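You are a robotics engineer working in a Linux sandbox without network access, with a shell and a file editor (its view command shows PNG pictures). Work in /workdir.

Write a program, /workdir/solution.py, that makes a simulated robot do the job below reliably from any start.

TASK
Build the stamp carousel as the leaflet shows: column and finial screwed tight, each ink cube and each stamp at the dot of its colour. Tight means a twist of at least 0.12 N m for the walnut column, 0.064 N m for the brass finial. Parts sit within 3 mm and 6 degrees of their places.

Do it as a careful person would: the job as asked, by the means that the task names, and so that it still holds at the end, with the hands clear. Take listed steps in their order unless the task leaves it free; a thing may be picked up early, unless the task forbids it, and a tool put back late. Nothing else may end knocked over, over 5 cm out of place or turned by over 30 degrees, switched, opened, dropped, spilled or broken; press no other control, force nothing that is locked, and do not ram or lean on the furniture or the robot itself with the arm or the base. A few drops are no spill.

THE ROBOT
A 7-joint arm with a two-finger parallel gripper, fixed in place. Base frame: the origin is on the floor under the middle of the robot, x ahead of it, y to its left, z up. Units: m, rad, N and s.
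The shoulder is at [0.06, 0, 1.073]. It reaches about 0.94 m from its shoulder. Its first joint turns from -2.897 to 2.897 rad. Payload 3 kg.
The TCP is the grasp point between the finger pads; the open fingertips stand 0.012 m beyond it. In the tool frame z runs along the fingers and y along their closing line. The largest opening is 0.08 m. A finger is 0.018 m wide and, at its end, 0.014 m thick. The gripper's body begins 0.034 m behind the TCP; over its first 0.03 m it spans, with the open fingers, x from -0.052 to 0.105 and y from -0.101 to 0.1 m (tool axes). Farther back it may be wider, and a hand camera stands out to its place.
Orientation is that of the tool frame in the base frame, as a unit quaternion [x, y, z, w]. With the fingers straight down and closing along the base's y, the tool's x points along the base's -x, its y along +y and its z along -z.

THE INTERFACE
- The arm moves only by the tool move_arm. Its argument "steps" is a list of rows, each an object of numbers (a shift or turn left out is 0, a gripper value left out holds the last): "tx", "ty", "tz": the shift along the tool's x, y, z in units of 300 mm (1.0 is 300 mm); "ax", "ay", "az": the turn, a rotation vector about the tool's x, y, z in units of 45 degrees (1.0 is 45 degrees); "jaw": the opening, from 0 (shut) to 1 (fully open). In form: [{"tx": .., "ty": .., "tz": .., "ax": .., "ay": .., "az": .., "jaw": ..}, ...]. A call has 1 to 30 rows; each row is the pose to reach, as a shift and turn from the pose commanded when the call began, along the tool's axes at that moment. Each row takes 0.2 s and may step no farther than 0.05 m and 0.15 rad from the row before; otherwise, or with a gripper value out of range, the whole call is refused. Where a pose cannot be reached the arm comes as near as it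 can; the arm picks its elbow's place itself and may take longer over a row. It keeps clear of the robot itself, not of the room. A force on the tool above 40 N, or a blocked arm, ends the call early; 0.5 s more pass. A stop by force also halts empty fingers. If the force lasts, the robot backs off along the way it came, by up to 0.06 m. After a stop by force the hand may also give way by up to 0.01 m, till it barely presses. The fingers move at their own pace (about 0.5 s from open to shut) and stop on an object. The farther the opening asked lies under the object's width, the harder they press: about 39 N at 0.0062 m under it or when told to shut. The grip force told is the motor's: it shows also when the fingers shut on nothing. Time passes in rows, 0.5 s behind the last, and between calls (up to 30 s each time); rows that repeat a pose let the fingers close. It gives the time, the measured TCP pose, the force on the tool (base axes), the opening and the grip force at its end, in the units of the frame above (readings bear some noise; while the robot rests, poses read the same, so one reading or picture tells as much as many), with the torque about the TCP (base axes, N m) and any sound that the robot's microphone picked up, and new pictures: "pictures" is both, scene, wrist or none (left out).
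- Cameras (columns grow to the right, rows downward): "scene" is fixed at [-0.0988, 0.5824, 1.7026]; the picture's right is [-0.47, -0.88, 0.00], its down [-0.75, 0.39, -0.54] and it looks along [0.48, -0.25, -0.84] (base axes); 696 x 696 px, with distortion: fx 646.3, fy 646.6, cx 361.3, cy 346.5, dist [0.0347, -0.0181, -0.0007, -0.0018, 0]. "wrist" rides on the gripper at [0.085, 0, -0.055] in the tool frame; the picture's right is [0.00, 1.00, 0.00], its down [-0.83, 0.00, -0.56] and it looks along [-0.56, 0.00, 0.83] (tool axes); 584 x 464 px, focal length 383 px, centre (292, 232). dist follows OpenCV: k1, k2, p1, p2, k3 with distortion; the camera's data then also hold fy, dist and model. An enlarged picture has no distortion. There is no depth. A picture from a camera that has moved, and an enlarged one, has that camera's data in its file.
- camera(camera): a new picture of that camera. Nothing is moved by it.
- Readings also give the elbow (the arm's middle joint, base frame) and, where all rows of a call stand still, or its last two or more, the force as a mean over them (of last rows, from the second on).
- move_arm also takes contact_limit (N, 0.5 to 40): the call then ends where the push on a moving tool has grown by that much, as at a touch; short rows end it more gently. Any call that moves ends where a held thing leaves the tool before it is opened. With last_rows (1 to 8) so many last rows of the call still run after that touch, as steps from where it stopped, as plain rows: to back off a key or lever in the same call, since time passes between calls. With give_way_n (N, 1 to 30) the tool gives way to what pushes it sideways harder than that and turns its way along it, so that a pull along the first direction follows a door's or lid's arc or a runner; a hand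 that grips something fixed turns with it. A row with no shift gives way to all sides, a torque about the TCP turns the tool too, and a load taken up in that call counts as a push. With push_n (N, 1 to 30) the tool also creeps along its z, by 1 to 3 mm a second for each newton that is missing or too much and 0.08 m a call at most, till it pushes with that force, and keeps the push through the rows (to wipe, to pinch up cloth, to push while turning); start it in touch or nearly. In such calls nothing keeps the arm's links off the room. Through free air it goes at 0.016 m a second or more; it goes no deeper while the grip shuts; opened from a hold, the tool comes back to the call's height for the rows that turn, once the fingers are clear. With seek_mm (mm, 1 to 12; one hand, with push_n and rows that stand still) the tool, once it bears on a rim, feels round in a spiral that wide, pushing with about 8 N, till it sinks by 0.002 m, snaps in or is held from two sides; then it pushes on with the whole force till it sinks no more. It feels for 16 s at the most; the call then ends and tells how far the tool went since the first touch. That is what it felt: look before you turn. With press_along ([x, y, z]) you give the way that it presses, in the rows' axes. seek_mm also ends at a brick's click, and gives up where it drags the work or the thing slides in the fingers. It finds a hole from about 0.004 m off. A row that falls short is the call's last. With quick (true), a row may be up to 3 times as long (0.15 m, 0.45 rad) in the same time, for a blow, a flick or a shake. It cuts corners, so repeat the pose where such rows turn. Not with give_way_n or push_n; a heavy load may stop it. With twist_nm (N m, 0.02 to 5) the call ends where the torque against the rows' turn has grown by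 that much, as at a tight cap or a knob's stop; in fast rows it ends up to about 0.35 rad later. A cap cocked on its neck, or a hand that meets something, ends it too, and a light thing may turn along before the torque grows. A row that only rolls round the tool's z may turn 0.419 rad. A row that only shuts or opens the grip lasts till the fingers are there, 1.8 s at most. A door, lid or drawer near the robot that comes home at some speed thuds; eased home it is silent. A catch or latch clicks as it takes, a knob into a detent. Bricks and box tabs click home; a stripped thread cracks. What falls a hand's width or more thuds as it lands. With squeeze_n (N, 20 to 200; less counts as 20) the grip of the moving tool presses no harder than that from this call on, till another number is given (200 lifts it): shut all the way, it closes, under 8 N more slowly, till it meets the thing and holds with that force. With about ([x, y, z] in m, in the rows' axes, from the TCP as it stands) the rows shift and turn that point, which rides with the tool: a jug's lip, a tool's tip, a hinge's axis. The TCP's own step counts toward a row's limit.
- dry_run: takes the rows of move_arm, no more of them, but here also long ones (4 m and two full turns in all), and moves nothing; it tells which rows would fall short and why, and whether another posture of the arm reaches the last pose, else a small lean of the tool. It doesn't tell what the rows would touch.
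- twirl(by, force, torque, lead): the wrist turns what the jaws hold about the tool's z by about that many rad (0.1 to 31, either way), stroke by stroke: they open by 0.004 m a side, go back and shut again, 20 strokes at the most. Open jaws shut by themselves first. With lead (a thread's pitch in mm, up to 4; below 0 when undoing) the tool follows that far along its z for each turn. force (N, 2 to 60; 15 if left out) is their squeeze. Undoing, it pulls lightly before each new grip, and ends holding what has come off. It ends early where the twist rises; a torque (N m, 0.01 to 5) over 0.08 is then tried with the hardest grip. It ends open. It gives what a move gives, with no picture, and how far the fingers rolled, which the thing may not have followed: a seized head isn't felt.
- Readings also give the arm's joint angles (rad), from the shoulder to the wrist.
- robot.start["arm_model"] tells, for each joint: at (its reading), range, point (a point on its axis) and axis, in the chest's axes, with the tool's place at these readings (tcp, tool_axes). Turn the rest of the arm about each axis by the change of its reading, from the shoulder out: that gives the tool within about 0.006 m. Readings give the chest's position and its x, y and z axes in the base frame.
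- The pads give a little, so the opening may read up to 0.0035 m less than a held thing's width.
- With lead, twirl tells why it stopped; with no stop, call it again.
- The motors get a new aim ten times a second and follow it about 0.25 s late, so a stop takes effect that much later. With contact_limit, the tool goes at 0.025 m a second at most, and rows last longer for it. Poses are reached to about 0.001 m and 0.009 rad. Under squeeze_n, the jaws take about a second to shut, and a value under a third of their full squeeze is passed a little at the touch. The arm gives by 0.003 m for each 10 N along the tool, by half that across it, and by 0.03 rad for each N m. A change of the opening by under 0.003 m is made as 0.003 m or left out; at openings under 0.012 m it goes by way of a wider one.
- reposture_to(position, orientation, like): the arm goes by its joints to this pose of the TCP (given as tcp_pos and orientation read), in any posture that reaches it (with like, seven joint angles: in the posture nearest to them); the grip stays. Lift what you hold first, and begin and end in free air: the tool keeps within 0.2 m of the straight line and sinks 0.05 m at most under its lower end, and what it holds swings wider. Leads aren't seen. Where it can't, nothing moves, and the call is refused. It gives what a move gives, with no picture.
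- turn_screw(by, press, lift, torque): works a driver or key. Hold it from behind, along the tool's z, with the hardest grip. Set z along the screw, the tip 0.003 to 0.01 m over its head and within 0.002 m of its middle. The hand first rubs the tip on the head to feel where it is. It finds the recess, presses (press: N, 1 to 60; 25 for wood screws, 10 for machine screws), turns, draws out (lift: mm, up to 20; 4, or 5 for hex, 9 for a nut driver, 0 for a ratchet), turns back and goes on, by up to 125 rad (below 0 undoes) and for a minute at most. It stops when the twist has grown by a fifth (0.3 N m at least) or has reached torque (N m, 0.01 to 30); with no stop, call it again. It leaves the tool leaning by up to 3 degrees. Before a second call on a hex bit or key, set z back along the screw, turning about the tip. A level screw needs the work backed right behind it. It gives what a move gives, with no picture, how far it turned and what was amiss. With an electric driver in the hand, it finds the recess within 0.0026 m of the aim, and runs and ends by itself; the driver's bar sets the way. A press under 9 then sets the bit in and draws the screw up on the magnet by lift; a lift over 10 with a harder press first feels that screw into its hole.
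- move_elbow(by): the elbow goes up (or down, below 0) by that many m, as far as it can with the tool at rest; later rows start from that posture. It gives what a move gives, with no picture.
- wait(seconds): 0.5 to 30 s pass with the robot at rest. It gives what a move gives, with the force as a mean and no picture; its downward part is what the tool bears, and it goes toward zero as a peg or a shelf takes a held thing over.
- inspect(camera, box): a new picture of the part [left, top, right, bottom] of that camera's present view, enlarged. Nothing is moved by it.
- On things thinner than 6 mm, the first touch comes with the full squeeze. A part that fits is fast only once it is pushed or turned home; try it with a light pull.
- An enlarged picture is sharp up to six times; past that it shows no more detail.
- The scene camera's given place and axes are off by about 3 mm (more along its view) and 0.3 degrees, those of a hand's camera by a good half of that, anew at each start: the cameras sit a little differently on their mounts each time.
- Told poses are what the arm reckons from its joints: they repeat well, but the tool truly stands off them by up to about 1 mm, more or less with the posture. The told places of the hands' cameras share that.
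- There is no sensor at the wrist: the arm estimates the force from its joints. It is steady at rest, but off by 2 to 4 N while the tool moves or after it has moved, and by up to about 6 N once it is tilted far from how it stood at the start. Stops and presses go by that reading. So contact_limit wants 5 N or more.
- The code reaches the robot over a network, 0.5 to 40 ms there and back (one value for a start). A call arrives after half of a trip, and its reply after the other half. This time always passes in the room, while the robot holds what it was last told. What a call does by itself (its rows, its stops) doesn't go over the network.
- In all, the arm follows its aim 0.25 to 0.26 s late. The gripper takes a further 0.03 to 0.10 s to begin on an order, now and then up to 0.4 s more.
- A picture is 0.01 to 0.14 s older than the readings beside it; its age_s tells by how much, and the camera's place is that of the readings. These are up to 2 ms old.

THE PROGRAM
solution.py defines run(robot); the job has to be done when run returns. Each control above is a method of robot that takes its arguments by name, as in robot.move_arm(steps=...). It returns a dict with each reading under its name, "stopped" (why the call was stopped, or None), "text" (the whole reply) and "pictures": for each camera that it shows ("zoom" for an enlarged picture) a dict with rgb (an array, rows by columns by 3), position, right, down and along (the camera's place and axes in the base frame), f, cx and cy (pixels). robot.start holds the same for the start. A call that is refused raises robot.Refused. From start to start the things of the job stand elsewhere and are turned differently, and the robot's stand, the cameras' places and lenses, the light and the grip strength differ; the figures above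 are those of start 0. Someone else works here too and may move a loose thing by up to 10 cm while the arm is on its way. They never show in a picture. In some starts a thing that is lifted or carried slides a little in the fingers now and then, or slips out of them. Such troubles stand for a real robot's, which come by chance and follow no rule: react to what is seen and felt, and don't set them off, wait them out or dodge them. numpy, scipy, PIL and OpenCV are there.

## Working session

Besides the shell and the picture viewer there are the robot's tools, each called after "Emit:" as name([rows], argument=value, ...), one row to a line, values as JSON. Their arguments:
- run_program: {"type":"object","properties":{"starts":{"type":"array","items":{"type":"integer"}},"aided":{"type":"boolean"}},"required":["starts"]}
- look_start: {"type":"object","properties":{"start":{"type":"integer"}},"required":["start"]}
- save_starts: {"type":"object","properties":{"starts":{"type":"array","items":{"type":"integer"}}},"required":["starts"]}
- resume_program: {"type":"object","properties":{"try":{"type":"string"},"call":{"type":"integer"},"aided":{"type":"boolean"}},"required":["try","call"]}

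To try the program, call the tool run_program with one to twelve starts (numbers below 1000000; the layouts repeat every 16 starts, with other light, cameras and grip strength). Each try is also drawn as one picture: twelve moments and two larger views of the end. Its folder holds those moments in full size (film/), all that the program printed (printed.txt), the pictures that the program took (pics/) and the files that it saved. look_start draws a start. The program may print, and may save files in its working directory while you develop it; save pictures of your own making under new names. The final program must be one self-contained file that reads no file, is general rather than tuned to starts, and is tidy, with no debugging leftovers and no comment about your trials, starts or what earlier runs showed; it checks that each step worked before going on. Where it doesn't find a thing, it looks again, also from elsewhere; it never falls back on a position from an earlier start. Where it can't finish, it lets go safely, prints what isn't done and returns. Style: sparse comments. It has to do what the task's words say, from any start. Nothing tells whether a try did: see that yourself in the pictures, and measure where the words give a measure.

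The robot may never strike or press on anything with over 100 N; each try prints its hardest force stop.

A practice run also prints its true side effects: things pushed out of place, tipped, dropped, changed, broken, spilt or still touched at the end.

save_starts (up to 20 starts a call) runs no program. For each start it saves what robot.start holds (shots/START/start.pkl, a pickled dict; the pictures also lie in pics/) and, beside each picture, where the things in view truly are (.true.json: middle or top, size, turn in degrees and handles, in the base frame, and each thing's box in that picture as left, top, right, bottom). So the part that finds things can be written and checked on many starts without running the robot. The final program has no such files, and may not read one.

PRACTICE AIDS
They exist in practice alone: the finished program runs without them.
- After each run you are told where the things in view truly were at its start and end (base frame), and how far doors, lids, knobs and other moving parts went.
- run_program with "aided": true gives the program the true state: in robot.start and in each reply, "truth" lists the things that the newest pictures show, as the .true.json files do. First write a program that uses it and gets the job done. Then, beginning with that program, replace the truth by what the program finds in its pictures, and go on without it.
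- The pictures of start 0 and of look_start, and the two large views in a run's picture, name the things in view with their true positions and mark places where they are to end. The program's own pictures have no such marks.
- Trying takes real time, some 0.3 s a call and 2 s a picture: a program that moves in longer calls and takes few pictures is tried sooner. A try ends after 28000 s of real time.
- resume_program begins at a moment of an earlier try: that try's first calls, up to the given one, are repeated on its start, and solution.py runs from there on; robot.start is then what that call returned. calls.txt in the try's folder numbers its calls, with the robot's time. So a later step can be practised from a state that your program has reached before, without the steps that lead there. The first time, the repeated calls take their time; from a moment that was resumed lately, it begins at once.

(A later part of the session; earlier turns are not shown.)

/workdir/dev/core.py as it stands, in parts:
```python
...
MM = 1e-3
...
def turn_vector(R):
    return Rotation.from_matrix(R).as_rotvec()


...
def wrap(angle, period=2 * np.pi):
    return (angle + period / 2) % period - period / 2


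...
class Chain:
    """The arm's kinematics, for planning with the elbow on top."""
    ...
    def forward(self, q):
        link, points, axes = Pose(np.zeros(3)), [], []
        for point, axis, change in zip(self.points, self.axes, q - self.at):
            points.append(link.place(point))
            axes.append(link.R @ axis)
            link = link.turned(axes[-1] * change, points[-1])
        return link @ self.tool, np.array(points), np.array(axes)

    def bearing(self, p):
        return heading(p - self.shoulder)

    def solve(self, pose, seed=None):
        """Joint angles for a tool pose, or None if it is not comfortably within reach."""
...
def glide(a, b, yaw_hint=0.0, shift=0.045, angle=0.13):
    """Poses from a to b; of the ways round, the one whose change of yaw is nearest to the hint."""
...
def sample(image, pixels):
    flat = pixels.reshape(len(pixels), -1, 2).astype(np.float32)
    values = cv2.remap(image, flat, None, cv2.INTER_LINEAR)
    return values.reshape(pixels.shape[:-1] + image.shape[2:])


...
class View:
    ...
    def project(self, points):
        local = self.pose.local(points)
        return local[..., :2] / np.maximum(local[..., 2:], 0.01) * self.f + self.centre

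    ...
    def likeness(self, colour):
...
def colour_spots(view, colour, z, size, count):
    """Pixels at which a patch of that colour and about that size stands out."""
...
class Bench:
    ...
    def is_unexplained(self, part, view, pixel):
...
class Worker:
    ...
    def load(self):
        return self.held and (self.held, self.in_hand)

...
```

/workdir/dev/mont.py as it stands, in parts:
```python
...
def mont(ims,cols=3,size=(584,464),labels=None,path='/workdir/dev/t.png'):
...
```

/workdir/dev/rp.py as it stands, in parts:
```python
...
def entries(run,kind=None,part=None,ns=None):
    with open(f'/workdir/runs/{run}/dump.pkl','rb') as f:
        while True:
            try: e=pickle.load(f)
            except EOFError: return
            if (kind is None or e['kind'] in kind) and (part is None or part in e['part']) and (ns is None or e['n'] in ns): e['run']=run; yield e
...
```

```bash
cd /workdir; G='STEP|TROUBLE|REFUSED|load|lowered|take|put_aside|UNWIND|MAKE|FIND|foot|move_arm|reposture' W=165 dev/lg 015_start14 30 200 | awk '{ $2=""; print }' | sed -e 's/rot \[[^]]*\]//'
```

```text
33  STEP install black cube
40  take black cube 14 pitch 0 lean 0
51  load black cube e0.75 d [-0. 0.1 0.3]  p [-0.1 0.2 21.2] [0.3 0.8 0.4] tt0
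52  see foot e0.72 c0.56 [133.4 475. 764.7] t0.2 y-0.2 ERR [-0.6 0. 0.7] tt0
58  move_arm [90.2 519.6 782.4] F [0.0, -0.2, 0.0] op 0.0313 ['stopped in row 8: TOUCH'] q [1.4 0.5 0.1 2.3 -0.2 0.4 0.1]
58  lowered to -1.0
65  STEP install blue cube
71  take blue cube 14 pitch 0 lean 0
82  load blue cube e0.74 d [-0. 0.1 1.1]  p [-0.5 0.3 22.6] [0.6 0.4 1. ] tt0
83  see foot e0.60 c0.50 [135.5 476.3 764.7] t0.0 y-0.3 ERR [1.5 1.3 0.7] tt0
84  TROUBLE the arm fell short
84  put_aside 0
85  UNWIND [0.7 0.6 0.4 2.2 -0.3 0.5 -1.8]
87  reposture_to [258.6 459. 1079.8] F [0.1, -0.2, 0.1] op 0.0312 [] q [1.1 -0.1 0. 2.2 0. 1.1 -0.8]
90  load blue cube e0.60 d [-0. -0.1 0.5]  p [-0.5 0.2 23.1] [-0.1 0.2 -0.3] tt0
92  move_arm [276.8 505.3 774.4] F [0.3, 0.8, 0.6] op 0.0312 ['stopped in row 6: TOUCH'] q [1.2 0.5 -0. 2.2 0. 0.4 -2. ]
92  lowered to 1.5
104  see foot e0.55 c1.00 [134.7 476. 764.7] t0.2 y-0.3 ERR [0.7 1. 0.7] tt0
110  take blue cube 14 pitch 0 lean 0
112  move_arm [276.6 506. 774.4] F [-0.3, 1.4, -0.2] op 0.0449 ['stopped in row 13: TOUCH'] q [1. 0.6 0.1 2.2 -0.2 0.4 -1.8]
112  TROUBLE the fingers met something on their way to the blue cube
122  see foot e0.49 c1.00 [134.6 476.2 764.7] t0.1 y-0.3 ERR [0.6 1.2 0.7] tt0
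128  take blue cube 14 pitch 0 lean 0
130  move_arm [276.7 505.7 774.1] F [-2.2, 1.3, -1.0] op 0.045 ['stopped in row 12: TOUCH'] q [1. 0.5 0.1 2.2 -0.2 0.4 -1.8]
130  TROUBLE the fingers met something on their way to the blue cube
140  see foot e0.52 c1.00 [134.7 475.7 764.7] t0.1 y-0.2 ERR [0.7 0.7 0.7] tt0
146  take blue cube 14 pitch 0 lean 0
148  move_arm [276.1 505.8 774.5] F [-0.3, 0.3, -0.5] op 0.0449 ['stopped in row 13: TOUCH'] q [1. 0.5 0.1 2.2 -0.2 0.4 -1.9]
148  TROUBLE the fingers met something on their way to the blue cube
158  see foot e0.53 c1.00 [134.6 475.6 764.7] t0.1 y-0.2 ERR [0.6 0.6 0.7] tt0
164  take blue cube 14 pitch 0 lean 0
166  move_arm [276.4 505.9 774.5] F [-0.1, 1.4, -2.3] op 0.0449 ['stopped in row 13: TOUCH'] q [1. 0.6 0.1 2.2 -0.2 0.4 -1.8]
166  TROUBLE the fingers met something on their way to the blue cube
176  see foot e0.52 c1.00 [134.8 475.9 764.7] t0.2 y-0.4 ERR [0.8 0.9 0.7] tt0
182  take blue cube 14 pitch 0 lean 0
184  move_arm [276. 505.4 774.5] F [-0.9, 1.0, -0.8] op 0.0449 ['stopped in row 12: TOUCH'] q [1. 0.5 0.2 2.2 -0.2 0.4 -1.8]
184  TROUBLE the fingers met something on their way to the blue cube
187  STEP install green cube
193  take green cube 14 pitch 0 lean 0
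```

```bash
cd /workdir && G='TROUBLE|REFUSED|UNWIND|MAKE|FIND|see foot' W=165 dev/lg 015_start3 | awk '{ $2=""; print }'; echo; G='TROUBLE|REFUSED|UNWIND|MAKE|FIND|STEP' W=165 dev/lg 015_start1 | awk '{ $2=""; print }'
```

```text
10  see foot e0.67 c1.00 [133.8 616.1 766.3] t0.0 y-0.0 ERR [-0.2 -0.9 2.3] tt0
52  see foot e0.74 c0.50 [133.3 616.7 764.4] t0.2 y-0.2 ERR [-0.7 -0.3 0.4] tt0
83  see foot e0.79 c1.00 [133.3 617.8 764.4] t0.1 y-0.3 ERR [-0.7 0.8 0.4] tt0
117  see foot e0.81 c1.00 [133.7 616.9 764.4] t0.1 y-0.3 ERR [-0.3 -0.1 0.4] tt0
143  see foot e0.78 c1.00 [133.4 616.6 764.4] t0.1 y-0.1 ERR [-0.6 -0.4 0.4] tt0
161  UNWIND [0.6 0.7 1. 2.1 -0.8 0.8 -1.8]
188  see foot e0.77 c0.92 [133.5 616.7 764.4] t0.1 y-0.2 ERR [-0.5 -0.3 0.4] tt0
410  UNWIND [0.4 0.6 1. 2. -0.6 0.9 -0.9]
485  UNWIND [0.6 0.4 1. 2. -0.5 0.9 -2.6]
586  UNWIND [1.5 0.7 -0.1 1.4 0.1 1. -3.2]
590  TROUBLE the arm fell short
594  TROUBLE the green stamp is not as expected in the fingers
594  TROUBLE there is no place to put the green stamp

0  STEP survey
33  STEP install black cube
65  STEP install blue cube
105  STEP install green cube
156  STEP install red cube
195  STEP confirm black cube blue cube green cube red cube
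200  STEP install walnut column
264  STEP install wheel
292  STEP install brass finial
396  STEP install yellow stamp
425  STEP install orange stamp
466  REFUSED move_arm row 1 steps farther than a row can; nothing moved
467  UNWIND [-0.4 0.6 1.2 2.4 -2.9 0.1 -3.6]
468  REFUSED reposture_to it found no way there; nothing moved
469  REFUSED move_arm row 1 steps farther than a row can; nothing moved
470  REFUSED move_arm row 1 steps farther than a row can; nothing moved
471  REFUSED move_arm row 1 steps farther than a row can; nothing moved
472  REFUSED move_arm row 1 steps farther than a row can; nothing moved
473  REFUSED move_arm row 1 steps farther than a row can; nothing moved
473  STEP install pink stamp
475  TROUBLE the orange stamp slipped out of the fingers
478  UNWIND [-1. 0.3 1.8 2.1 -2.9 -0.6 -2.5]
517  STEP install purple stamp
556  STEP install blue stamp
591  UNWIND [-0.3 0.4 1.1 2.1 -0.5 0.9 -2.2]
596  STEP install green stamp
629  STEP sweep [0]
```

```bash
cd /workdir && W=150 dev/lg 015_start14 0 33 | awk '{ $2=""; print }' | grep -E "column|finial|mount|foot"; W=150 dev/lg 015_start14 104 110 | awk '{ $2=""; print }' | grep -E "column|finial|blue cube"; sed -n 80,93p runs/015_start14/calls.txt; python3 - <<'EOF'
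import pickle,numpy as np
np.set_printoptions(precision=2,suppress=True,linewidth=160)
st=pickle.load(open('/workdir/shots/14/start.pkl','rb'))
print(np.array(st['arm_model']['range']).T)
EOF
```

```text
10  see foot e0.50 c1.00 [132.8 477.5 767.5] t0.0 y-0.2 ERR [-1.2 2.5 3.5] tt0
11  see walnut column e0.13 c0.53 [92.1 232.1 757.6] t90.9 y-5.8 ERR [-176.9 -302.9 -53.4] tt0
11  see brass finial e0.68 c0.56 [248.9 293. 752.9] t180.0 y-175.8 ERR [-2.1 2. 2.9] tt180
32  mount [-1.3 -1.3 2.6] [1.9 -1. 0.2] [134.4 475.9 764.7] t0.0 y-0.3 ERR [0.4 0.9 0.7] tt0
104  see walnut column e0.41 c0.68 [230.7 600.4 754.2] t88.0 y-142.7 ERR [-7.3 -22.6 -2.8] tt96
104  see brass finial e0.71 c0.53 [250.5 291.8 749.6] t180.0 y-175.9 ERR [-0.5 0.8 -0.4] tt180
104  see blue cube e0.56 c0.95 [277.1 505.2 759.6] t0.0 y89.6 ERR [0.1 0.2 0.6] tt0
110  see blue cube e0.72 c0.96 [276.5 505.4 759.4] t0.0 y89.6 ERR [-0.5 0.4 0.4] tt0
110  take blue cube 14 pitch 0 lean 0
80 132.1 s move_arm
81 134.6 s move_arm
82 134.6 s inspect
83 134.7 s camera
84 136.8 s move_arm
85 139.9 s move_arm
86 143.1 s move_arm
87 145.4 s reposture_to
88 148.0 s move_arm
89 151.1 s move_arm
90 151.1 s inspect
91 152.9 s move_arm
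92 154.6 s move_arm
93 155.8 s move_arm
[[-2.86 -1.73 -2.86  0.1  -2.86 -0.58 -3.65]
 [ 2.86  1.73  2.86  3.04  2.86  3.12  2.08]]
```

View /workdir/runs/015_start14/film.png

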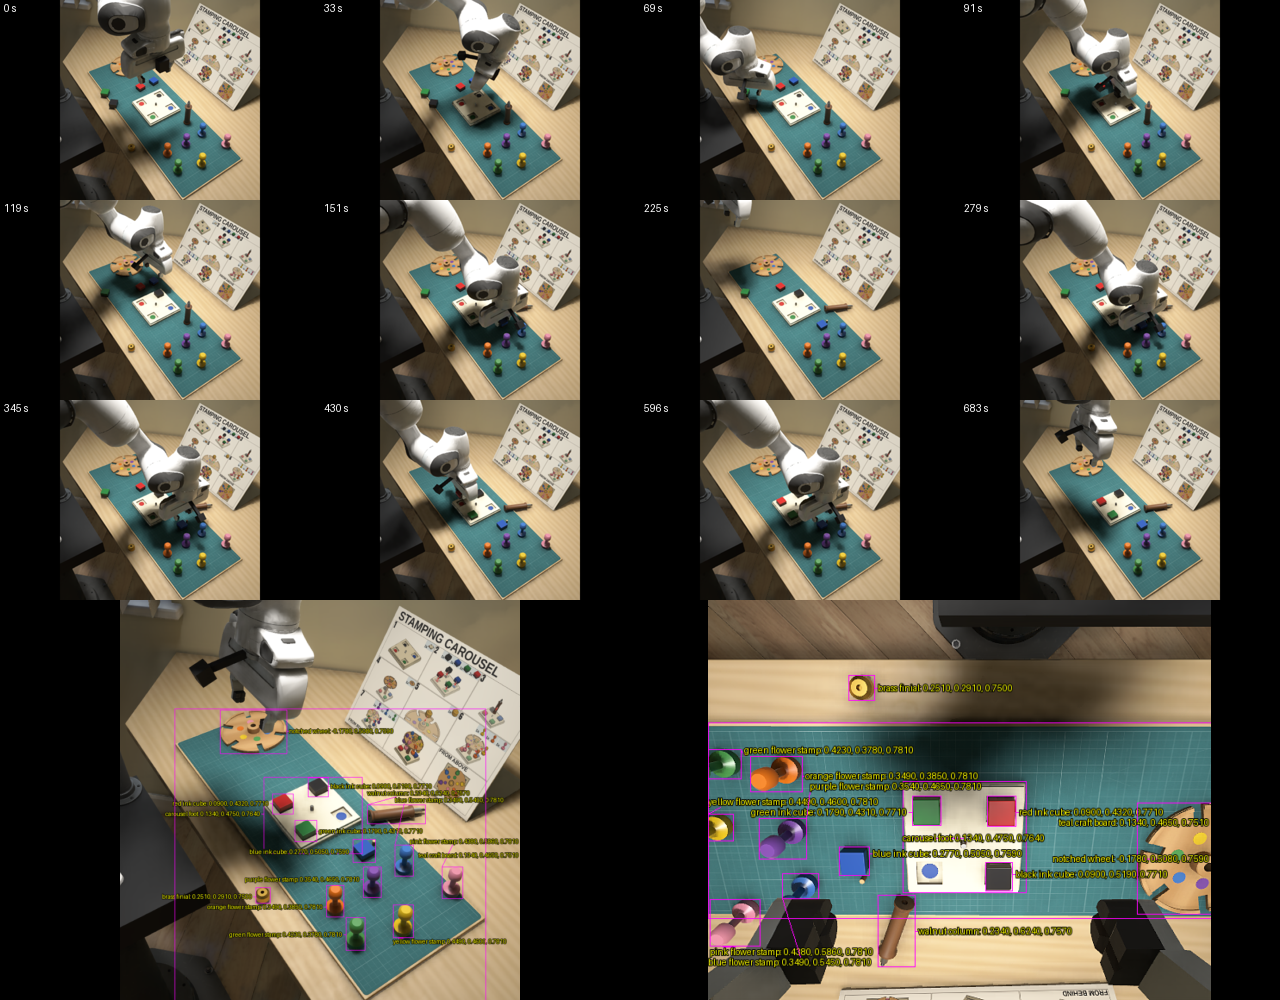

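```bash
cd /workdir/dev && cat > t1.py <<'EOF'
from rp import *
e=next(entries('015_start14',['search'],'column'))
B,part,V=load(e)
ims=[]
for v in V:
    im=v.picture['rgb'].copy(); L=v.likeness('walnut')
    sp=colour_spots(v,'walnut',B.board.p[2],12*MM,12)
    for k,p in enumerate(sp):
        ok=B.is_unexplained(part,v,p); cv2.circle(im,tuple(int(x) for x in p),6,(0,255,0) if ok else (255,0,0),1); cv2.putText(im,str(k),tuple(int(x)+5 for x in p),0,.4,(255,0,255),1)
    ims+=[im,np.repeat((L*255).astype(np.uint8)[...,None],3,2)]
    c=v.project(np.array([[.269,.535,z] for z in (.76,.79,.82)]))
    print(c,[np.round(sample(x,c),2) for x in (v.hue,v.saturation,v.brightness)])
print(V[0].camera.gains)
mont(ims,2,(584,464),path='t.jpg')
EOF
python3 t1.py
```

```text
[[411.4 324.8]
 [419.8 339.7]
 [429.4 356.8]] [array([81.9, 84.1, 78.1], dtype=float32), array([0.2, 0.2, 0.2], dtype=float32), array([0.2, 0.3, 0.3], dtype=float32)]
[[173.1 325.4]
 [164.9 340.2]
 [155.5 357.3]] [array([76. , 67.6, 59.6], dtype=float32), array([0.2, 0.2, 0.2], dtype=float32), array([0.2, 0.3, 0.3], dtype=float32)]
[[ -62.   324. ]
 [ -86.8  338.8]
 [-115.4  355.7]] [array([0., 0., 0.], dtype=float32), array([0., 0., 0.], dtype=float32), array([0., 0., 0.], dtype=float32)]
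[1. 1. 1.]
```

View /workdir/dev/t.jpg

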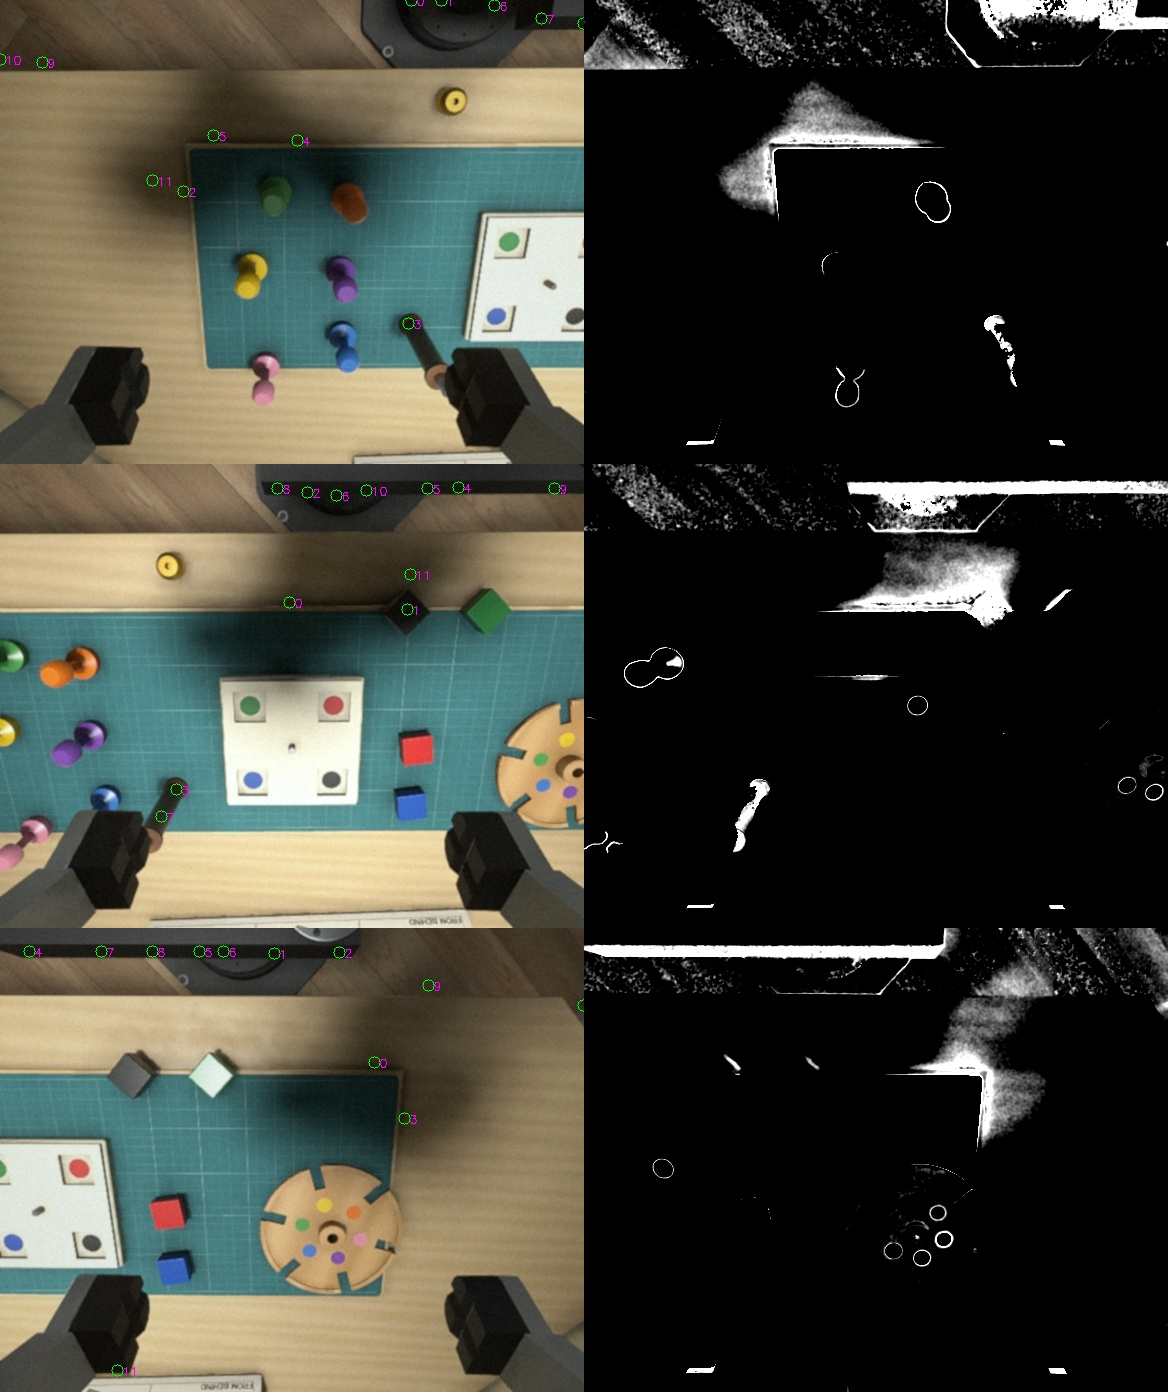

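```bash
cd /workdir && W=175 dev/lg 015_start1 425 479 | awk '{ $2=""; print }' | grep -v REFUSED| sed -e 's/stopped in row//'; echo; W=175 dev/lg 015_start3 560 632 | awk '{ $2=""; print }' | grep -vE "see (wheel|yellow|orange|pink|purple|blue)"| sed -e 's/stopped in row//'
```

```text
425  see wheel e0.73 c0.98 [481.8 342.2 872.1] t0.0 y45.7 ERR [0.8 0.2 0.1] tt0
425  see yellow stamp e0.78 c0.51 [539.8 326.5 854.3] t0.0 y119.0 ERR [-0.2 -0.5 1.3] tt0
425  home? True yellow stamp [-0.1 -0.3 0.1]
425  STEP install orange stamp
431  see orange stamp e0.79 c0.80 [506.5 16.7 747.1] t112.2 y41.8 ERR [-0.5 -0.3 0.1] tt112
431  take orange stamp 7 pitch -112 lean 0
437  opening 0.0307 32.8
437  put_aside 1
441  load orange stamp e0.73 d [0.1 0. 0.2] rot [-0. -0. -0.] p [-6.3 0.2 4.7] [-0.6 0.5 1.3] tt98
443  move_arm [317.6 402.5 771.6] F [0.4, -1.1, 0.6] op 0.0304 [' 8: TOUCH'] q [0.8 0.5 0.1 2.3 0.4 0.6 0.6]
443  lowered to -0.8
454  see orange stamp e0.79 c0.64 [289.6 402.8 763.9] t94.7 y75.6 ERR [-0.4 -0.2 0.9] tt95
454  take orange stamp 53 pitch 52 lean 43
462  opening 0.0227 32.1
462  put_aside 0
466  move_arm [284. 399.9 871.6] F [-0.8, -2.3, 2.7] op 0.0227 ['out of reach, approached as far as the arm can: row 9 (row 9: joint 5, 7 at its end (1 is at the should
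466  put_aside 0
467  move_arm [283.4 400.2 872.3] F [-0.5, -1.9, 2.0] op 0.0227 ['out of reach, approached as far as the arm can: row 1 (row 1: joint 5, 7 at its end (1 is at the shoul
467  UNWIND [-0.4 0.6 1.2 2.4 -2.9 0.1 -3.6]
468  put_aside 0
469  move_arm [278.4 406.3 1079.9] F [-0.7, -3.3, 2.2] op 0.0227 ['out of reach, approached as far as the arm can: row 5 (row 5: joint 5, 7 at its end (1 is at the shou
469  put_aside 0
470  move_arm [276.7 407. 1081.1] F [-0.6, -3.1, 2.5] op 0.0227 ['out of reach, approached as far as the arm can: row 1 (row 1: joint 5, 7 at its end (1 is at the shoul
470  put_aside 0
471  move_arm [275.7 407.8 1081.2] F [1.1, -2.0, 2.4] op 0.0227 ['out of reach, approached as far as the arm can: row 1 (row 1: joint 5, 7 at its end (1 is at the shoul
471  put_aside 0
472  move_arm [274.6 408.1 1081.9] F [0.8, -1.4, 2.8] op 0.0227 ['out of reach, approached as far as the arm can: row 1 (row 1: joint 5, 7 at its end (1 is at the shoul
472  put_aside 0
473  move_arm [273.7 409.4 1082.9] F [0.0, -1.7, 2.2] op 0.0227 ['out of reach, approached as far as the arm can: row 1 (row 1: joint 5, 7 at its end (1 is at the shoul
473  STEP install pink stamp
474  move_arm [273.8 409.3 1082.5] F [1.0, -2.2, 2.2] op 0.08 ['heard: thud'] q [-1.2 0.3 2.1 2.3 -2.9 -0.4 -3.6]
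475  move_arm [347. 376.9 1080.1] F [-1.4, -2.4, 1.8] op 0.08 ['out of reach, approached as far as the arm can: row 12 (row 12: joint 5, 6 at its end (1 is at the shoul
475  TROUBLE the orange stamp slipped out of the fingers
477  move_arm [345.2 372.4 1083.3] F [-0.7, -2.2, 1.8] op 0.08 ['out of reach, approached as far as the arm can: row 1 (row 1: joint 5, 6 at its end (1 is at the should
478  UNWIND [-1. 0.3 1.8 2.1 -2.9 -0.6 -2.5]

563  load green stamp e0.85 d [2.6 -1.1 -0.1] rot [0. 0.1 1.2] p [-43.5 -0.7 33.2] [0.1 -0.4 2. ] tt1
564  move_arm [449.7 531.1 813.5] F [0.0, 0.1, -0.2] op 0.0226 ['the forearm leant on something, up to 18 N'] q [1.8 1.1 -0.8 1.7 -0.4 0.9 -1.1]
565  move_arm [453.4 531.8 809.5] F [-1.2, 0.5, -1.8] op 0.0226 ['the forearm leant on something, up to 46 N', 'hardest press of base, trunk or arm so far: 46 N', 'stop
565  lowered to 6.6
566  move_arm [453.9 532.2 809.7] F [-1.7, 0.3, -1.5] op 0.0367 ['the forearm leant on something, up to 8 N', 'hardest press of base, trunk or arm so far: 46 N'] q [1.8
567  move_arm [408.6 558.1 839.8] F [1.4, -0.5, -2.3] op 0.0367 ['the forearm leant on something, up to 18 N', 'hardest press of base, trunk or arm so far: 46 N'] q [1.
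568  move_arm [407.9 559.2 840.5] F [0.5, 0.5, -0.7] op 0.08 ['the forearm leant on something, up to 13 N', 'hardest press of base, trunk or arm so far: 46 N'] q [1.9 1
569  move_arm [407.3 558.7 866. ] F [-1.1, 0.5, -2.4] op 0.08 ['the forearm leant on something, up to 13 N', 'hardest press of base, trunk or arm so far: 46 N'] q [1.9
570  move_arm [436.4 542.7 868.7] F [-0.2, -0.2, 0.0] op 0.08 ['hardest press of base, trunk or arm so far: 46 N'] q [1.9 0.9 -0.9 1.8 0.3 0.8 0. ]
571  move_arm [459.5 528.5 868.6] F [-1.9, 0.3, 0.0] op 0.08 ['hardest press of base, trunk or arm so far: 46 N'] q [1.7 0.9 -1. 1.7 0.9 1. 1. ]
573  move_arm [459.5 528.3 868.1] F [0.7, 0.6, -0.9] op 0.08 ['hardest press of base, trunk or arm so far: 46 N'] q [1.4 0.7 -0.6 1.7 0.5 0.9 -1.1]
574  see green stamp e0.79 c0.80 [460.3 530.7 781.9] t0.0 y-16.4 ERR [-0.7 0.7 0.9] tt0
574  take green stamp 53 pitch 0 lean 0
575  move_arm [460.8 530.5 869.7] F [-1.1, 0.6, -0.3] op 0.0374 ['hardest press of base, trunk or arm so far: 46 N'] q [1.4 0.7 -0.6 1.7 0.5 0.9 -1.1]
576  move_arm [460. 531. 809.3] F [-0.6, 0.6, -1.0] op 0.0374 ['hardest press of base, trunk or arm so far: 46 N'] q [1.4 0.8 -0.5 1.7 0.6 0.8 -1.1]
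577  move_arm [460.5 530.2 809.4] F [0.3, 0.8, -0.8] op 0.0374 ['hardest press of base, trunk or arm so far: 46 N'] q [1.4 0.8 -0.6 1.7 0.6 0.8 -1.1]
578  move_arm [459.9 530.9 809.4] F [0.4, 0.4, -1.7] op 0.0374 ['hardest press of base, trunk or arm so far: 46 N'] q [1.4 0.8 -0.6 1.7 0.6 0.8 -1.1]
579  move_arm [460.4 530.6 809.6] F [0.2, 0.3, -1.8] op 0.0374 ['hardest press of base, trunk or arm so far: 46 N'] q [1.4 0.8 -0.5 1.7 0.6 0.8 -1.1]
580  move_arm [460.3 530.6 809.5] F [0.2, 0.4, -1.8] op 0.0374 ['hardest press of base, trunk or arm so far: 46 N'] q [1.4 0.8 -0.5 1.7 0.6 0.8 -1.1]
581  move_arm [460.4 530.6 809.5] F [0.1, -0.3, -1.2] op 0.023 ['hardest press of base, trunk or arm so far: 46 N'] q [1.4 0.8 -0.5 1.7 0.6 0.8 -1.1]
582  move_arm [460.4 530.5 831.2] F [1.0, 0.9, -2.6] op 0.023 ['hardest press of base, trunk or arm so far: 46 N'] q [1.4 0.8 -0.6 1.7 0.5 0.8 -1.1]
582  opening 0.023 22.2
583  move_arm [459.7 530.5 941.5] F [0.8, -0.2, -2.0] op 0.023 ['hardest press of base, trunk or arm so far: 46 N'] q [1.5 0.6 -0.7 1.7 0.4 1. -1. ]
584  move_arm [294.9 629.5 939.9] F [0.9, 0.1, -1.4] op 0.023 ['hardest press of base, trunk or arm so far: 46 N'] q [1.5 0.5 -0.3 1.7 0.2 1. -2.1]
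585  move_arm [142.5 719.5 942.1] F [0.3, -0.3, -0.4] op 0.023 ['hardest press of base, trunk or arm so far: 46 N'] q [1.5 0.7 -0. 1.4 0. 1.1 -3.2]
586  move_arm [143.1 723.8 905.4] F [1.1, 5.6, 15.0] op 0.023 ['hardest press of base, trunk or arm so far: 46 N'] q [1.5 0.7 -0.1 1.4 0.1 1. -3.2]
586  UNWIND [1.5 0.7 -0.1 1.4 0.1 1. -3.2]
587  move_arm [142.3 722.2 1069.6] F [0.4, 0.8, -0.5] op 0.023 ['hardest press of base, trunk or arm so far: 46 N'] q [1.5 0.6 -0.1 1.2 0. 1.3 -3.2]
588  reposture_to [117.4 497.3 1079. ] F [0.1, 0.7, -1.4] op 0.023 ['hardest press of base, trunk or arm so far: 46 N'] q [1.5 -0.1 -0.1 2.2 -0. 1.1 -0.8]
589  move_arm [143.3 720.1 1079.6] F [0.4, -0.2, -0.9] op 0.023 ['hardest press of base, trunk or arm so far: 46 N'] q [1.4 0.6 0.2 1.2 -0.1 1.4 -3.1]
590  move_arm [143.7 723.6 903.1] F [1.8, 5.2, 10.3] op 0.0226 ['hardest press of base, trunk or arm so far: 46 N'] q [1.3 0.7 0.1 1.4 -0.1 1. -3.1]
590  TROUBLE the arm fell short
590  put_aside 0
591  move_arm [142.6 720.5 940.8] F [-0.5, 0.9, -0.8] op 0.0226 ['hardest press of base, trunk or arm so far: 46 N'] q [1.3 0.7 0.2 1.4 -0.1 1.1 -3.1]
592  move_arm [-47.6 666.8 948.7] F [0.6, 0.1, -0.2] op 0.0226 ['hardest press of base, trunk or arm so far: 46 N'] q [1.9 0.5 -0.2 1.7 0.1 1. -0.4]
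593  move_arm [-47.3 667.6 828.5] F [-0.6, -0.8, -0.1] op 0.0226 ['hardest press of base, trunk or arm so far: 46 N'] q [1.9 0.7 -0.2 1.7 0.2 0.8 -0.5]
594  TROUBLE the green stamp is not as expected in the fingers
594  put_aside 1
594  TROUBLE there is no place to put the green stamp
595  move_arm [-47. 667.4 899.3] F [0.3, 0.3, -2.4] op 0.0226 ['hardest press of base, trunk or arm so far: 46 N'] q [1.9 0.6 -0.2 1.7 0.2 0.9 -0.5]
596  move_arm [-47.1 667.5 899.1] F [0.3, 0.0, -2.4] op 0.0226 ['hardest press of base, trunk or arm so far: 46 N'] q [1.9 0.6 -0.2 1.7 0.2 0.9 -0.5]
597  move_arm [-47.6 666.9 821.4] F [-0.6, -0.3, 0.4] op 0.0226 ['hardest press of base, trunk or arm so far: 46 N'] q [1.9 0.7 -0.2 1.7 0.2 0.7 -0.5]
598  move_arm [-46.3 667.9 789.2] F [1.0, 0.0, 0.0] op 0.0094 ['hardest press of base, trunk or arm so far: 46 N', ' 9: TOUCH'] q [1.9 0.8 -0.2 1.7 0.2 0.
599  move_arm [-47. 667.5 789.1] F [1.0, 0.4, 0.3] op 0.0371 ['hardest press of base, trunk or arm so far: 46 N'] q [1.9 0.8 -0.2 1.7 0.2 0.7 -0.5]
600  move_arm [-47. 667.5 789. ] F [1.1, 0.0, -0.4] op 0.0503 ['hardest press of base, trunk or arm so far: 46 N'] q [1.9 0.8 -0.2 1.7 0.2 0.7 -0.5]
601  move_arm [-47.3 667.6 838.9] F [0.5, 0.0, -2.8] op 0.0503 ['hardest press of base, trunk or arm so far: 46 N'] q [1.9 0.7 -0.2 1.7 0.2 0.8 -0.5]
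602  move_arm [-47.3 667.6 838.9] F [0.5, -0.1, -2.8] op 0.08 ['hardest press of base, trunk or arm so far: 46 N'] q [1.9 0.7 -0.2 1.7 0.2 0.8 -0.5]
603  move_arm [-45.7 667.6 1073. ] F [0.2, -0.1, -1.5] op 0.08 ['hardest press of base, trunk or arm so far: 46 N'] q [1.9 0.4 -0.2 1.5 0.1 1.2 -0.4]
604  move_arm [-135.8 508.2 1073.6] F [0.9, 0.2, -1.5] op 0.08 ['hardest press of base, trunk or arm so far: 46 N'] q [2.1 0.2 -0.2 1.8 0.1 1.4 0.3]
606  move_arm [133.9 508.4 1072.8] F [1.1, -0.7, -0.8] op 0.08 ['hardest press of base, trunk or arm so far: 46 N'] q [1.7 0.1 -0.3 1.9 -0. 1.4 -0.1]
608  move_arm [403.7 509.4 1071.6] F [0.0, 0.2, -0.5] op 0.08 ['hardest press of base, trunk or arm so far: 46 N'] q [1.4 0.4 -0.5 1.5 0. 1.5 -0.6]
609  see green stamp e0.54 c0.85 [-45.5 676. 772. ] t0.0 y2.3 ERR [2.5 5. -9. ] tt0
610  move_arm [403.6 509.4 1071.6] F [0.1, 0.2, -0.6] op 0.08 ['hardest press of base, trunk or arm so far: 46 N'] q [1.4 0.4 -0.5 1.5 0. 1.5 -0.6]
611  move_arm [-46.4 676.2 1071.5] F [-0.1, -0.5, -1.7] op 0.08 ['hardest press of base, trunk or arm so far: 46 N'] q [2. 0.5 -0.3 1.5 0.1 1.3 1.2]
612  move_arm [-45.7 675.1 859.1] F [-0.3, -0.7, -1.9] op 0.08 ['hardest press of base, trunk or arm so far: 46 N'] q [2. 0.7 -0.3 1.7 0.2 0.8 1.1]
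614  move_arm [-45.3 674.8 874. ] F [1.5, 1.6, -0.8] op 0.08 ['hardest press of base, trunk or arm so far: 46 N'] q [2. 0.7 -0.3 1.7 0.2 0.9 1.1]
615  move_arm [-45.7 675.9 875.6] F [1.0, 0.4, -1.0] op 0.08 ['hardest press of base, trunk or arm so far: 46 N'] q [1.7 0.6 0. 1.7 -0. 0.8 -0.5]
616  move_arm [-45.7 676. 858.9] F [0.6, -0.4, -1.5] op 0.08 ['hardest press of base, trunk or arm so far: 46 N'] q [1.7 0.7 0. 1.7 -0. 0.8 -0.5]
617  see green stamp e0.79 c0.91 [-48.6 670.5 782.6] t0.0 y1.6 ERR [-0.6 -0.5 1.6] tt0
618  move_arm [-45.7 676. 859. ] F [0.6, -0.3, -1.6] op 0.08 ['hardest press of base, trunk or arm so far: 46 N'] q [1.7 0.7 0. 1.7 -0. 0.8 -0.5]
619  move_arm [-45.4 675.7 869.8] F [0.5, 1.1, -1.5] op 0.08 ['hardest press of base, trunk or arm so far: 46 N'] q [1.7 0.6 0. 1.7 -0. 0.8 -0.5]
620  move_arm [-48.7 671.4 870.6] F [0.7, -0.1, -1.1] op 0.08 ['hardest press of base, trunk or arm so far: 46 N'] q [2. 0.7 -0.4 1.7 0.3 0.8 1.6]
622  move_arm [-49. 670. 870.3] F [0.2, 0.2, -1.6] op 0.08 ['hardest press of base, trunk or arm so far: 46 N'] q [1.7 0.6 0.1 1.7 -0.1 0.8 -0.6]
623  see green stamp e0.78 c0.94 [-48.6 670.6 782.2] t0.0 y6.8 ERR [-0.6 -0.4 1.2] tt0
623  take green stamp 53 pitch 0 lean 0
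624  move_arm [-48.3 670.4 869.3] F [0.8, -0.2, -0.5] op 0.0367 ['hardest press of base, trunk or arm so far: 46 N'] q [1.7 0.6 0. 1.7 -0. 0.8 -0.5]
625  move_arm [-49.2 670.9 809.5] F [-0.3, 1.0, -0.4] op 0.0367 ['hardest press of base, trunk or arm so far: 46 N'] q [1.7 0.7 0. 1.7 -0. 0.7 -0.5]
626  move_arm [-48.7 669.9 809.4] F [-0.4, 1.0, -0.6] op 0.0367 ['hardest press of base, trunk or arm so far: 46 N'] q [1.7 0.7 0. 1.7 -0. 0.7 -0.5]
627  move_arm [-47.7 670.4 810.3] F [-0.8, 0.1, -1.1] op 0.0367 ['hardest press of base, trunk or arm so far: 46 N'] q [1.7 0.7 0. 1.7 -0. 0.7 -0.5]
628  move_arm [-49.4 671.2 809.4] F [0.2, 0.1, 0.2] op 0.0367 ['hardest press of base, trunk or arm so far: 46 N'] q [1.7 0.7 0. 1.7 -0. 0.7 -0.5]
629  move_arm [-48. 671. 809.6] F [-0.4, 0.6, -0.6] op 0.0367 ['hardest press of base, trunk or arm so far: 46 N'] q [1.7 0.7 0. 1.7 -0. 0.7 -0.5]
630  move_arm [-48. 671. 809.6] F [-0.1, 0.8, -1.4] op 0.023 ['hardest press of base, trunk or arm so far: 46 N'] q [1.7 0.7 0. 1.7 -0. 0.7 -0.5]
631  move_arm [-48. 671.1 831.7] F [-0.1, 0.6, -2.6] op 0.023 ['hardest press of base, trunk or arm so far: 46 N'] q [1.7 0.7 0. 1.7 -0. 0.8 -0.5]
631  opening 0.023 22.3
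632  move_arm [-47.1 671.9 941. ] F [0.6, 1.9, -1.5] op 0.023 ['hardest press of base, trunk or arm so far: 46 N'] q [1.7 0.5 0. 1.7 -0. 1. -0.5]
```

View /workdir/runs/015_start3/film.png

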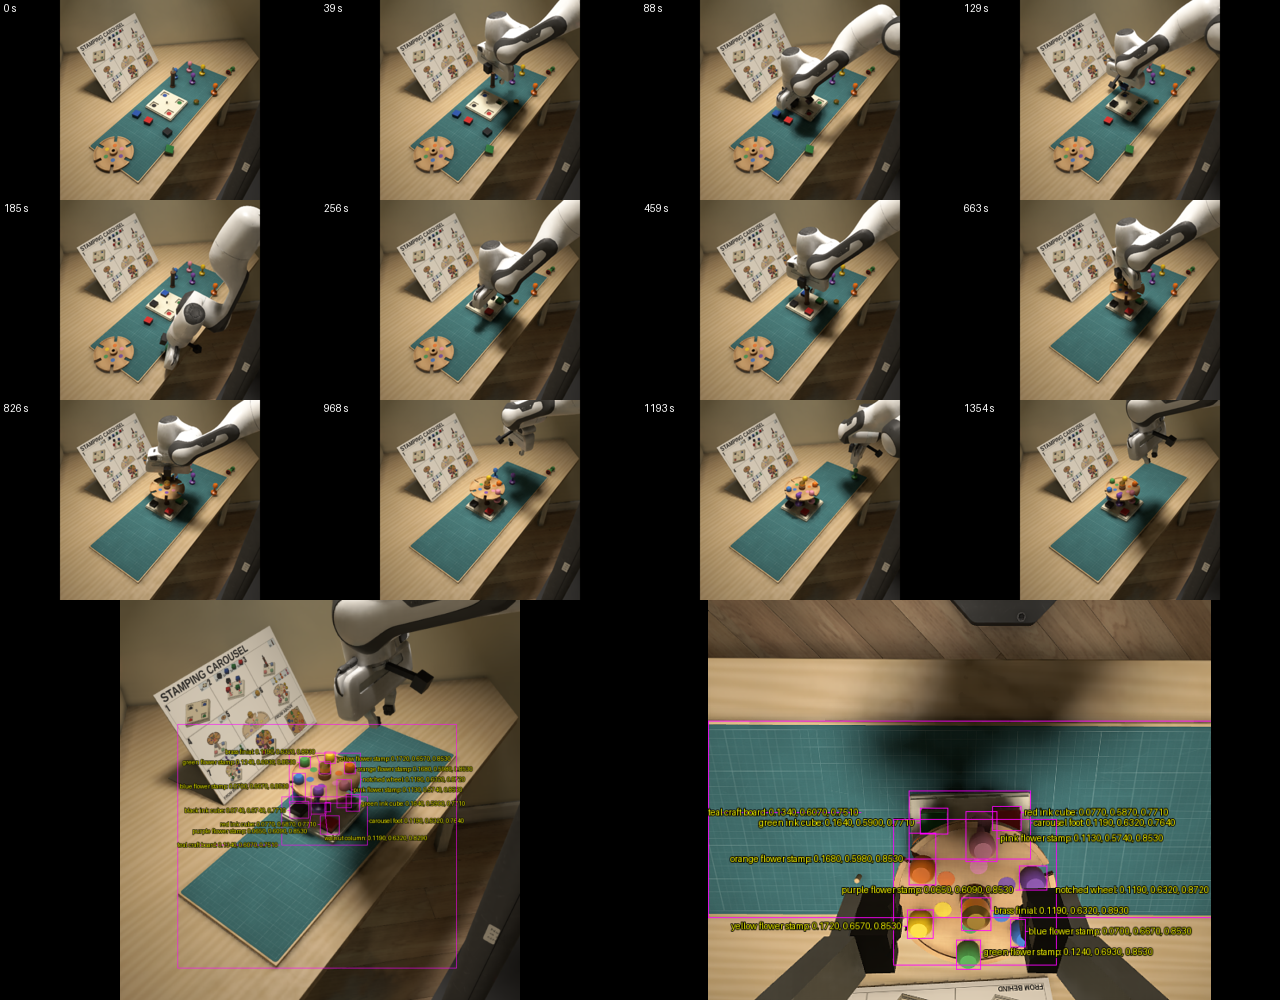

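```bash
cd /workdir/dev && cat > t1.py <<'EOF'
from rp import *
np.set_printoptions(precision=2,suppress=True)
st=pickle.load(open('/workdir/shots/3/start.pkl','rb')); C=Chain(st)
print(C.points,C.tool.p,st['elbow'],C.at); print(C.axes)
def track(q,poses,w=np.ones(7)):
    q=np.array(q,float)
    for pose in poses:
        for _ in range(4):
            tool,points,axes=C.forward(q)
            error=np.r_[pose.p-tool.p,0.3*turn_vector(pose.R@tool.R.T)]
            J=np.hstack([np.cross(axes,tool.p-points),0.3*axes]).T*w
            q+=w*(J.T@np.linalg.solve(J@J.T+1e-5*np.eye(6),error))
    return q
for a,b in (([2.0,.7,-.4,1.7,.3,.8,1.6],[1.7,.6,.1,1.7,-.1,.8,-.6]),([1.7,.9,-1,1.7,.9,1,1],[1.4,.7,-.6,1.7,.5,.9,-1.1]),([1.5,.6,-.7,1.7,.4,1,-1],[1.5,.7,0,1.4,0,1.1,-3.2]),([1.3,.7,.2,1.4,-.1,1.1,-3.1],[1.9,.5,-.2,1.7,.1,1,-.4]),([2.1,.2,-.2,1.8,.1,1.4,.3],[1.4,.4,-.5,1.5,0,1.5,-.6]),([1.4,.4,-.5,1.5,0,1.5,-.6],[2,.5,-.3,1.5,.1,1.3,1.2])):
    A,B=C.forward(np.array(a))[0],C.forward(np.array(b))[0]
    hint=wrap(C.bearing(B.p)-C.bearing(A.p))-(b[6]-a[6])
    print(np.array(a),'->',np.array(b),track(a,glide(A,B,hint)))
EOF
python3 t1.py
```

```text
[[ 0.06  0.    1.07]
 [ 0.06  0.    1.07]
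 [-0.03 -0.06  1.37]
 [ 0.03 -0.01  1.4 ]
 [ 0.35  0.19  1.29]
 [ 0.35  0.19  1.29]
 [ 0.42  0.24  1.18]] [0.42 0.24 1.08] [0.0321, -0.0151, 1.3979] [ 0.55 -0.35  0.03  2.41  0.01  1.08  0.58]
[[ 0.    0.    1.  ]
 [-0.53  0.85  0.  ]
 [-0.29 -0.18  0.94]
 [-0.55  0.84 -0.01]
 [ 0.74  0.48 -0.47]
 [-0.54  0.84  0.  ]
 [-0.    0.   -1.  ]]
[ 2.   0.7 -0.4  1.7  0.3  0.8  1.6] -> [ 1.7  0.6  0.1  1.7 -0.1  0.8 -0.6] [ 1.7  0.6  0.1  1.7 -0.1  0.8 -0.6]
[ 1.7  0.9 -1.   1.7  0.9  1.   1. ] -> [ 1.4  0.7 -0.6  1.7  0.5  0.9 -1.1] [ 1.44  0.72 -0.65  1.7   0.55  0.92 -1.13]
[ 1.5  0.6 -0.7  1.7  0.4  1.  -1. ] -> [ 1.5  0.7  0.   1.4  0.   1.1 -3.2] [ 1.54  0.7  -0.05  1.4   0.03  1.1  -3.22]
[ 1.3  0.7  0.2  1.4 -0.1  1.1 -3.1] -> [ 1.9  0.5 -0.2  1.7  0.1  1.  -0.4] [ 1.88  0.5  -0.18  1.7   0.09  1.   -0.39]
[ 2.1  0.2 -0.2  1.8  0.1  1.4  0.3] -> [ 1.4  0.4 -0.5  1.5  0.   1.5 -0.6] [ 1.49  0.42 -0.61  1.5   0.05  1.5  -0.63]
[ 1.4  0.4 -0.5  1.5  0.   1.5 -0.6] -> [ 2.   0.5 -0.3  1.5  0.1  1.3  1.2] [ 2.02  0.5  -0.33  1.5   0.11  1.3   1.19]
```

```bash
cd /workdir && for s in 1 3 5 14; do G='STEP install|lowered|caught' dev/lg 015_start$s | awk '/STEP/{printf "| %s %s:",$5,$6} /lowered/{printf " %s",$5} /caught/{printf " %s",$4} END{print ""}' | sed 's/ stamp//g; s/ cube//g'; G='home\?' dev/lg 015_start$s | sed -e 's/.*home? //; s/ stamp//; s/ cube//; s/True //' | tr '\n' ';'; echo; tail -1 runs/015_start$s/log.txt; ls -l --time-style=full-iso runs/015_start$s/v0010* runs/015_start$s/log.txt 2>/dev/null | awk '{print $7}'; done; ls -l --time-style=full-iso solution.py runs/015_start5/film.png | awk '{print $7}'
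```

```text
| black: -0.4| blue: 5.6 -0.4| green: -0.5 -0.5| red: 4.4 -0.1| walnut column: -1.0 True| wheel : -0.1| brass finial: -0.4 0.2 True| yellow: -1.8| orange: -0.8| pink: -0.8| purple: -0.8| blue: -1.0| green: -1.5
black [0.6 -0.4 -0.6];blue [-0.3 0.2 -0.7];green [0.7 0.2 -0.9];red [-0.6 -0.2 -1.1];black [0.6 -0.5 -0.8];blue [-0.5 -0.1 -1.1];green [0.4 -0.1 -0.6];red [0.2 0.8 1.2];walnut column [0. -0. -0.5];wheel [0.3 0.3 0.5];brass finial [0.1 -0.1 -0.6];yellow [-0.1 -0.3 0.1];pink [0.3 0.8 0.1];purple [-0.9 1.5 0.5];blue [-0.6 -0. 0.3];green [-0.4 -0.2 0. ];
 633 1301.8 END cpu 45
18:46:34.314023825
| black: -0.5| blue: -1.2| green: -0.4| red: 4.4 -0.0| walnut column: -1.0 True| wheel : -0.3| brass finial: 0.0 True| yellow: -1.8| orange: -0.6| pink: -1.2| purple: -1.5| blue: -2.3| green: -0.4 6.6 -2.5
black [-0.3 -0.4 -0.4];blue [-0.8 -0.1 -0.7];green [0.5 -0.4 -0.7];red [0.2 -0.4 -0.7];black [-0.3 0.3 -1. ];blue [-0.4 -0.5 -1. ];green [0.1 -0.6 -1.1];red [0. -0.1 -0.6];walnut column [-0.2 -0.1 -0.6];wheel [-0.1 -0.3 0.5];brass finial [-0. -0. -0.2];yellow [-0.2 -0.5 0.4];orange [-1.2 0.1 -1.2];pink [0.1 0.2 -0.2];purple [0.5 1.4 0.3];blue [0.5 0.9 0.3];green [1.5 0.9 0.1];yellow [-1.5 1.1 0.2];orange [-0.3 1. -0.1];pink [-1.6 -0.1 0.1];purple [-1. -1. 0.1];blue [-0.2 0.1 -0. ];green [1.5 0.7 -0.1];
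 662 1354.1 END cpu 42
18:47:28.590026114
| black: -0.6| blue: -0.2| green: -0.8 -1.0| red: -0.9| red:| green:| walnut column: 0.3 True| wheel : 1.0| brass finial: 0.4 True| yellow: 1.3 -0.8| orange: -1.1| pink: 0.9 -0.8| purple: -1.4| blue: 1.3 -1.1| green: -0.4
black [-0.3 -0.3 -1. ];blue [0.3 0.2 -1. ];green [0.1 -0. -1.1];red [-0. -0.2 -0.6];black [0.1 -0.2 -1.3];blue [0.5 -0.1 -1.3];green [0.1 -0.4 -1. ];False red [-2.8 2.4 -2.9];red [-0. -0.1 -0.8];black [0.2 -0.2 -1.2];blue [0.5 -0.3 -1.3];False green [-1. 1.4 -0.1];red [0.2 -0.4 -1. ];green [-0. -0.3 -0.8];black [1. 0.3 0.6];blue [0.5 -0.2 -1.5];green [0.1 -0.5 -1.1];red [0.2 -0.4 -1. ];walnut column [0.1 0.2 -0.6];wheel [0.4 0.2 0.3];brass finial [-0.1 -0.2 -0.3];yellow [-0.4 -0.5 0.6];orange [-0.2 0.8 -0.9];pink [-0.4 0.9 0.3];purple [-0.5 0.8 0.7];blue [-1.1 0.7 0.6];green [-1.1 -1.5 0.9];yellow [-0.1 -1.5 -0.8];orange [-0.2 0.8 0.5];pink [-0.7 0.2 0.1];purple [-0.3 -0. 0.2];blue [-1. 0.3 -0. ];green [-1.1 -1.1 -0.4];
 654 1355.8 END cpu 46
18:46:56.950024779
| black: -1.0| blue: 1.5| green: -0.9| red: -1.0| walnut column:
black [-0.1 -0.3 -1.7];green [0.8 -0.5 -1.5];red [-0. -0.1 -1.3];
 354  682.6 END cpu 93
18:39:29.702005915
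00:00:00.000000000
18:31:04.533984608
```

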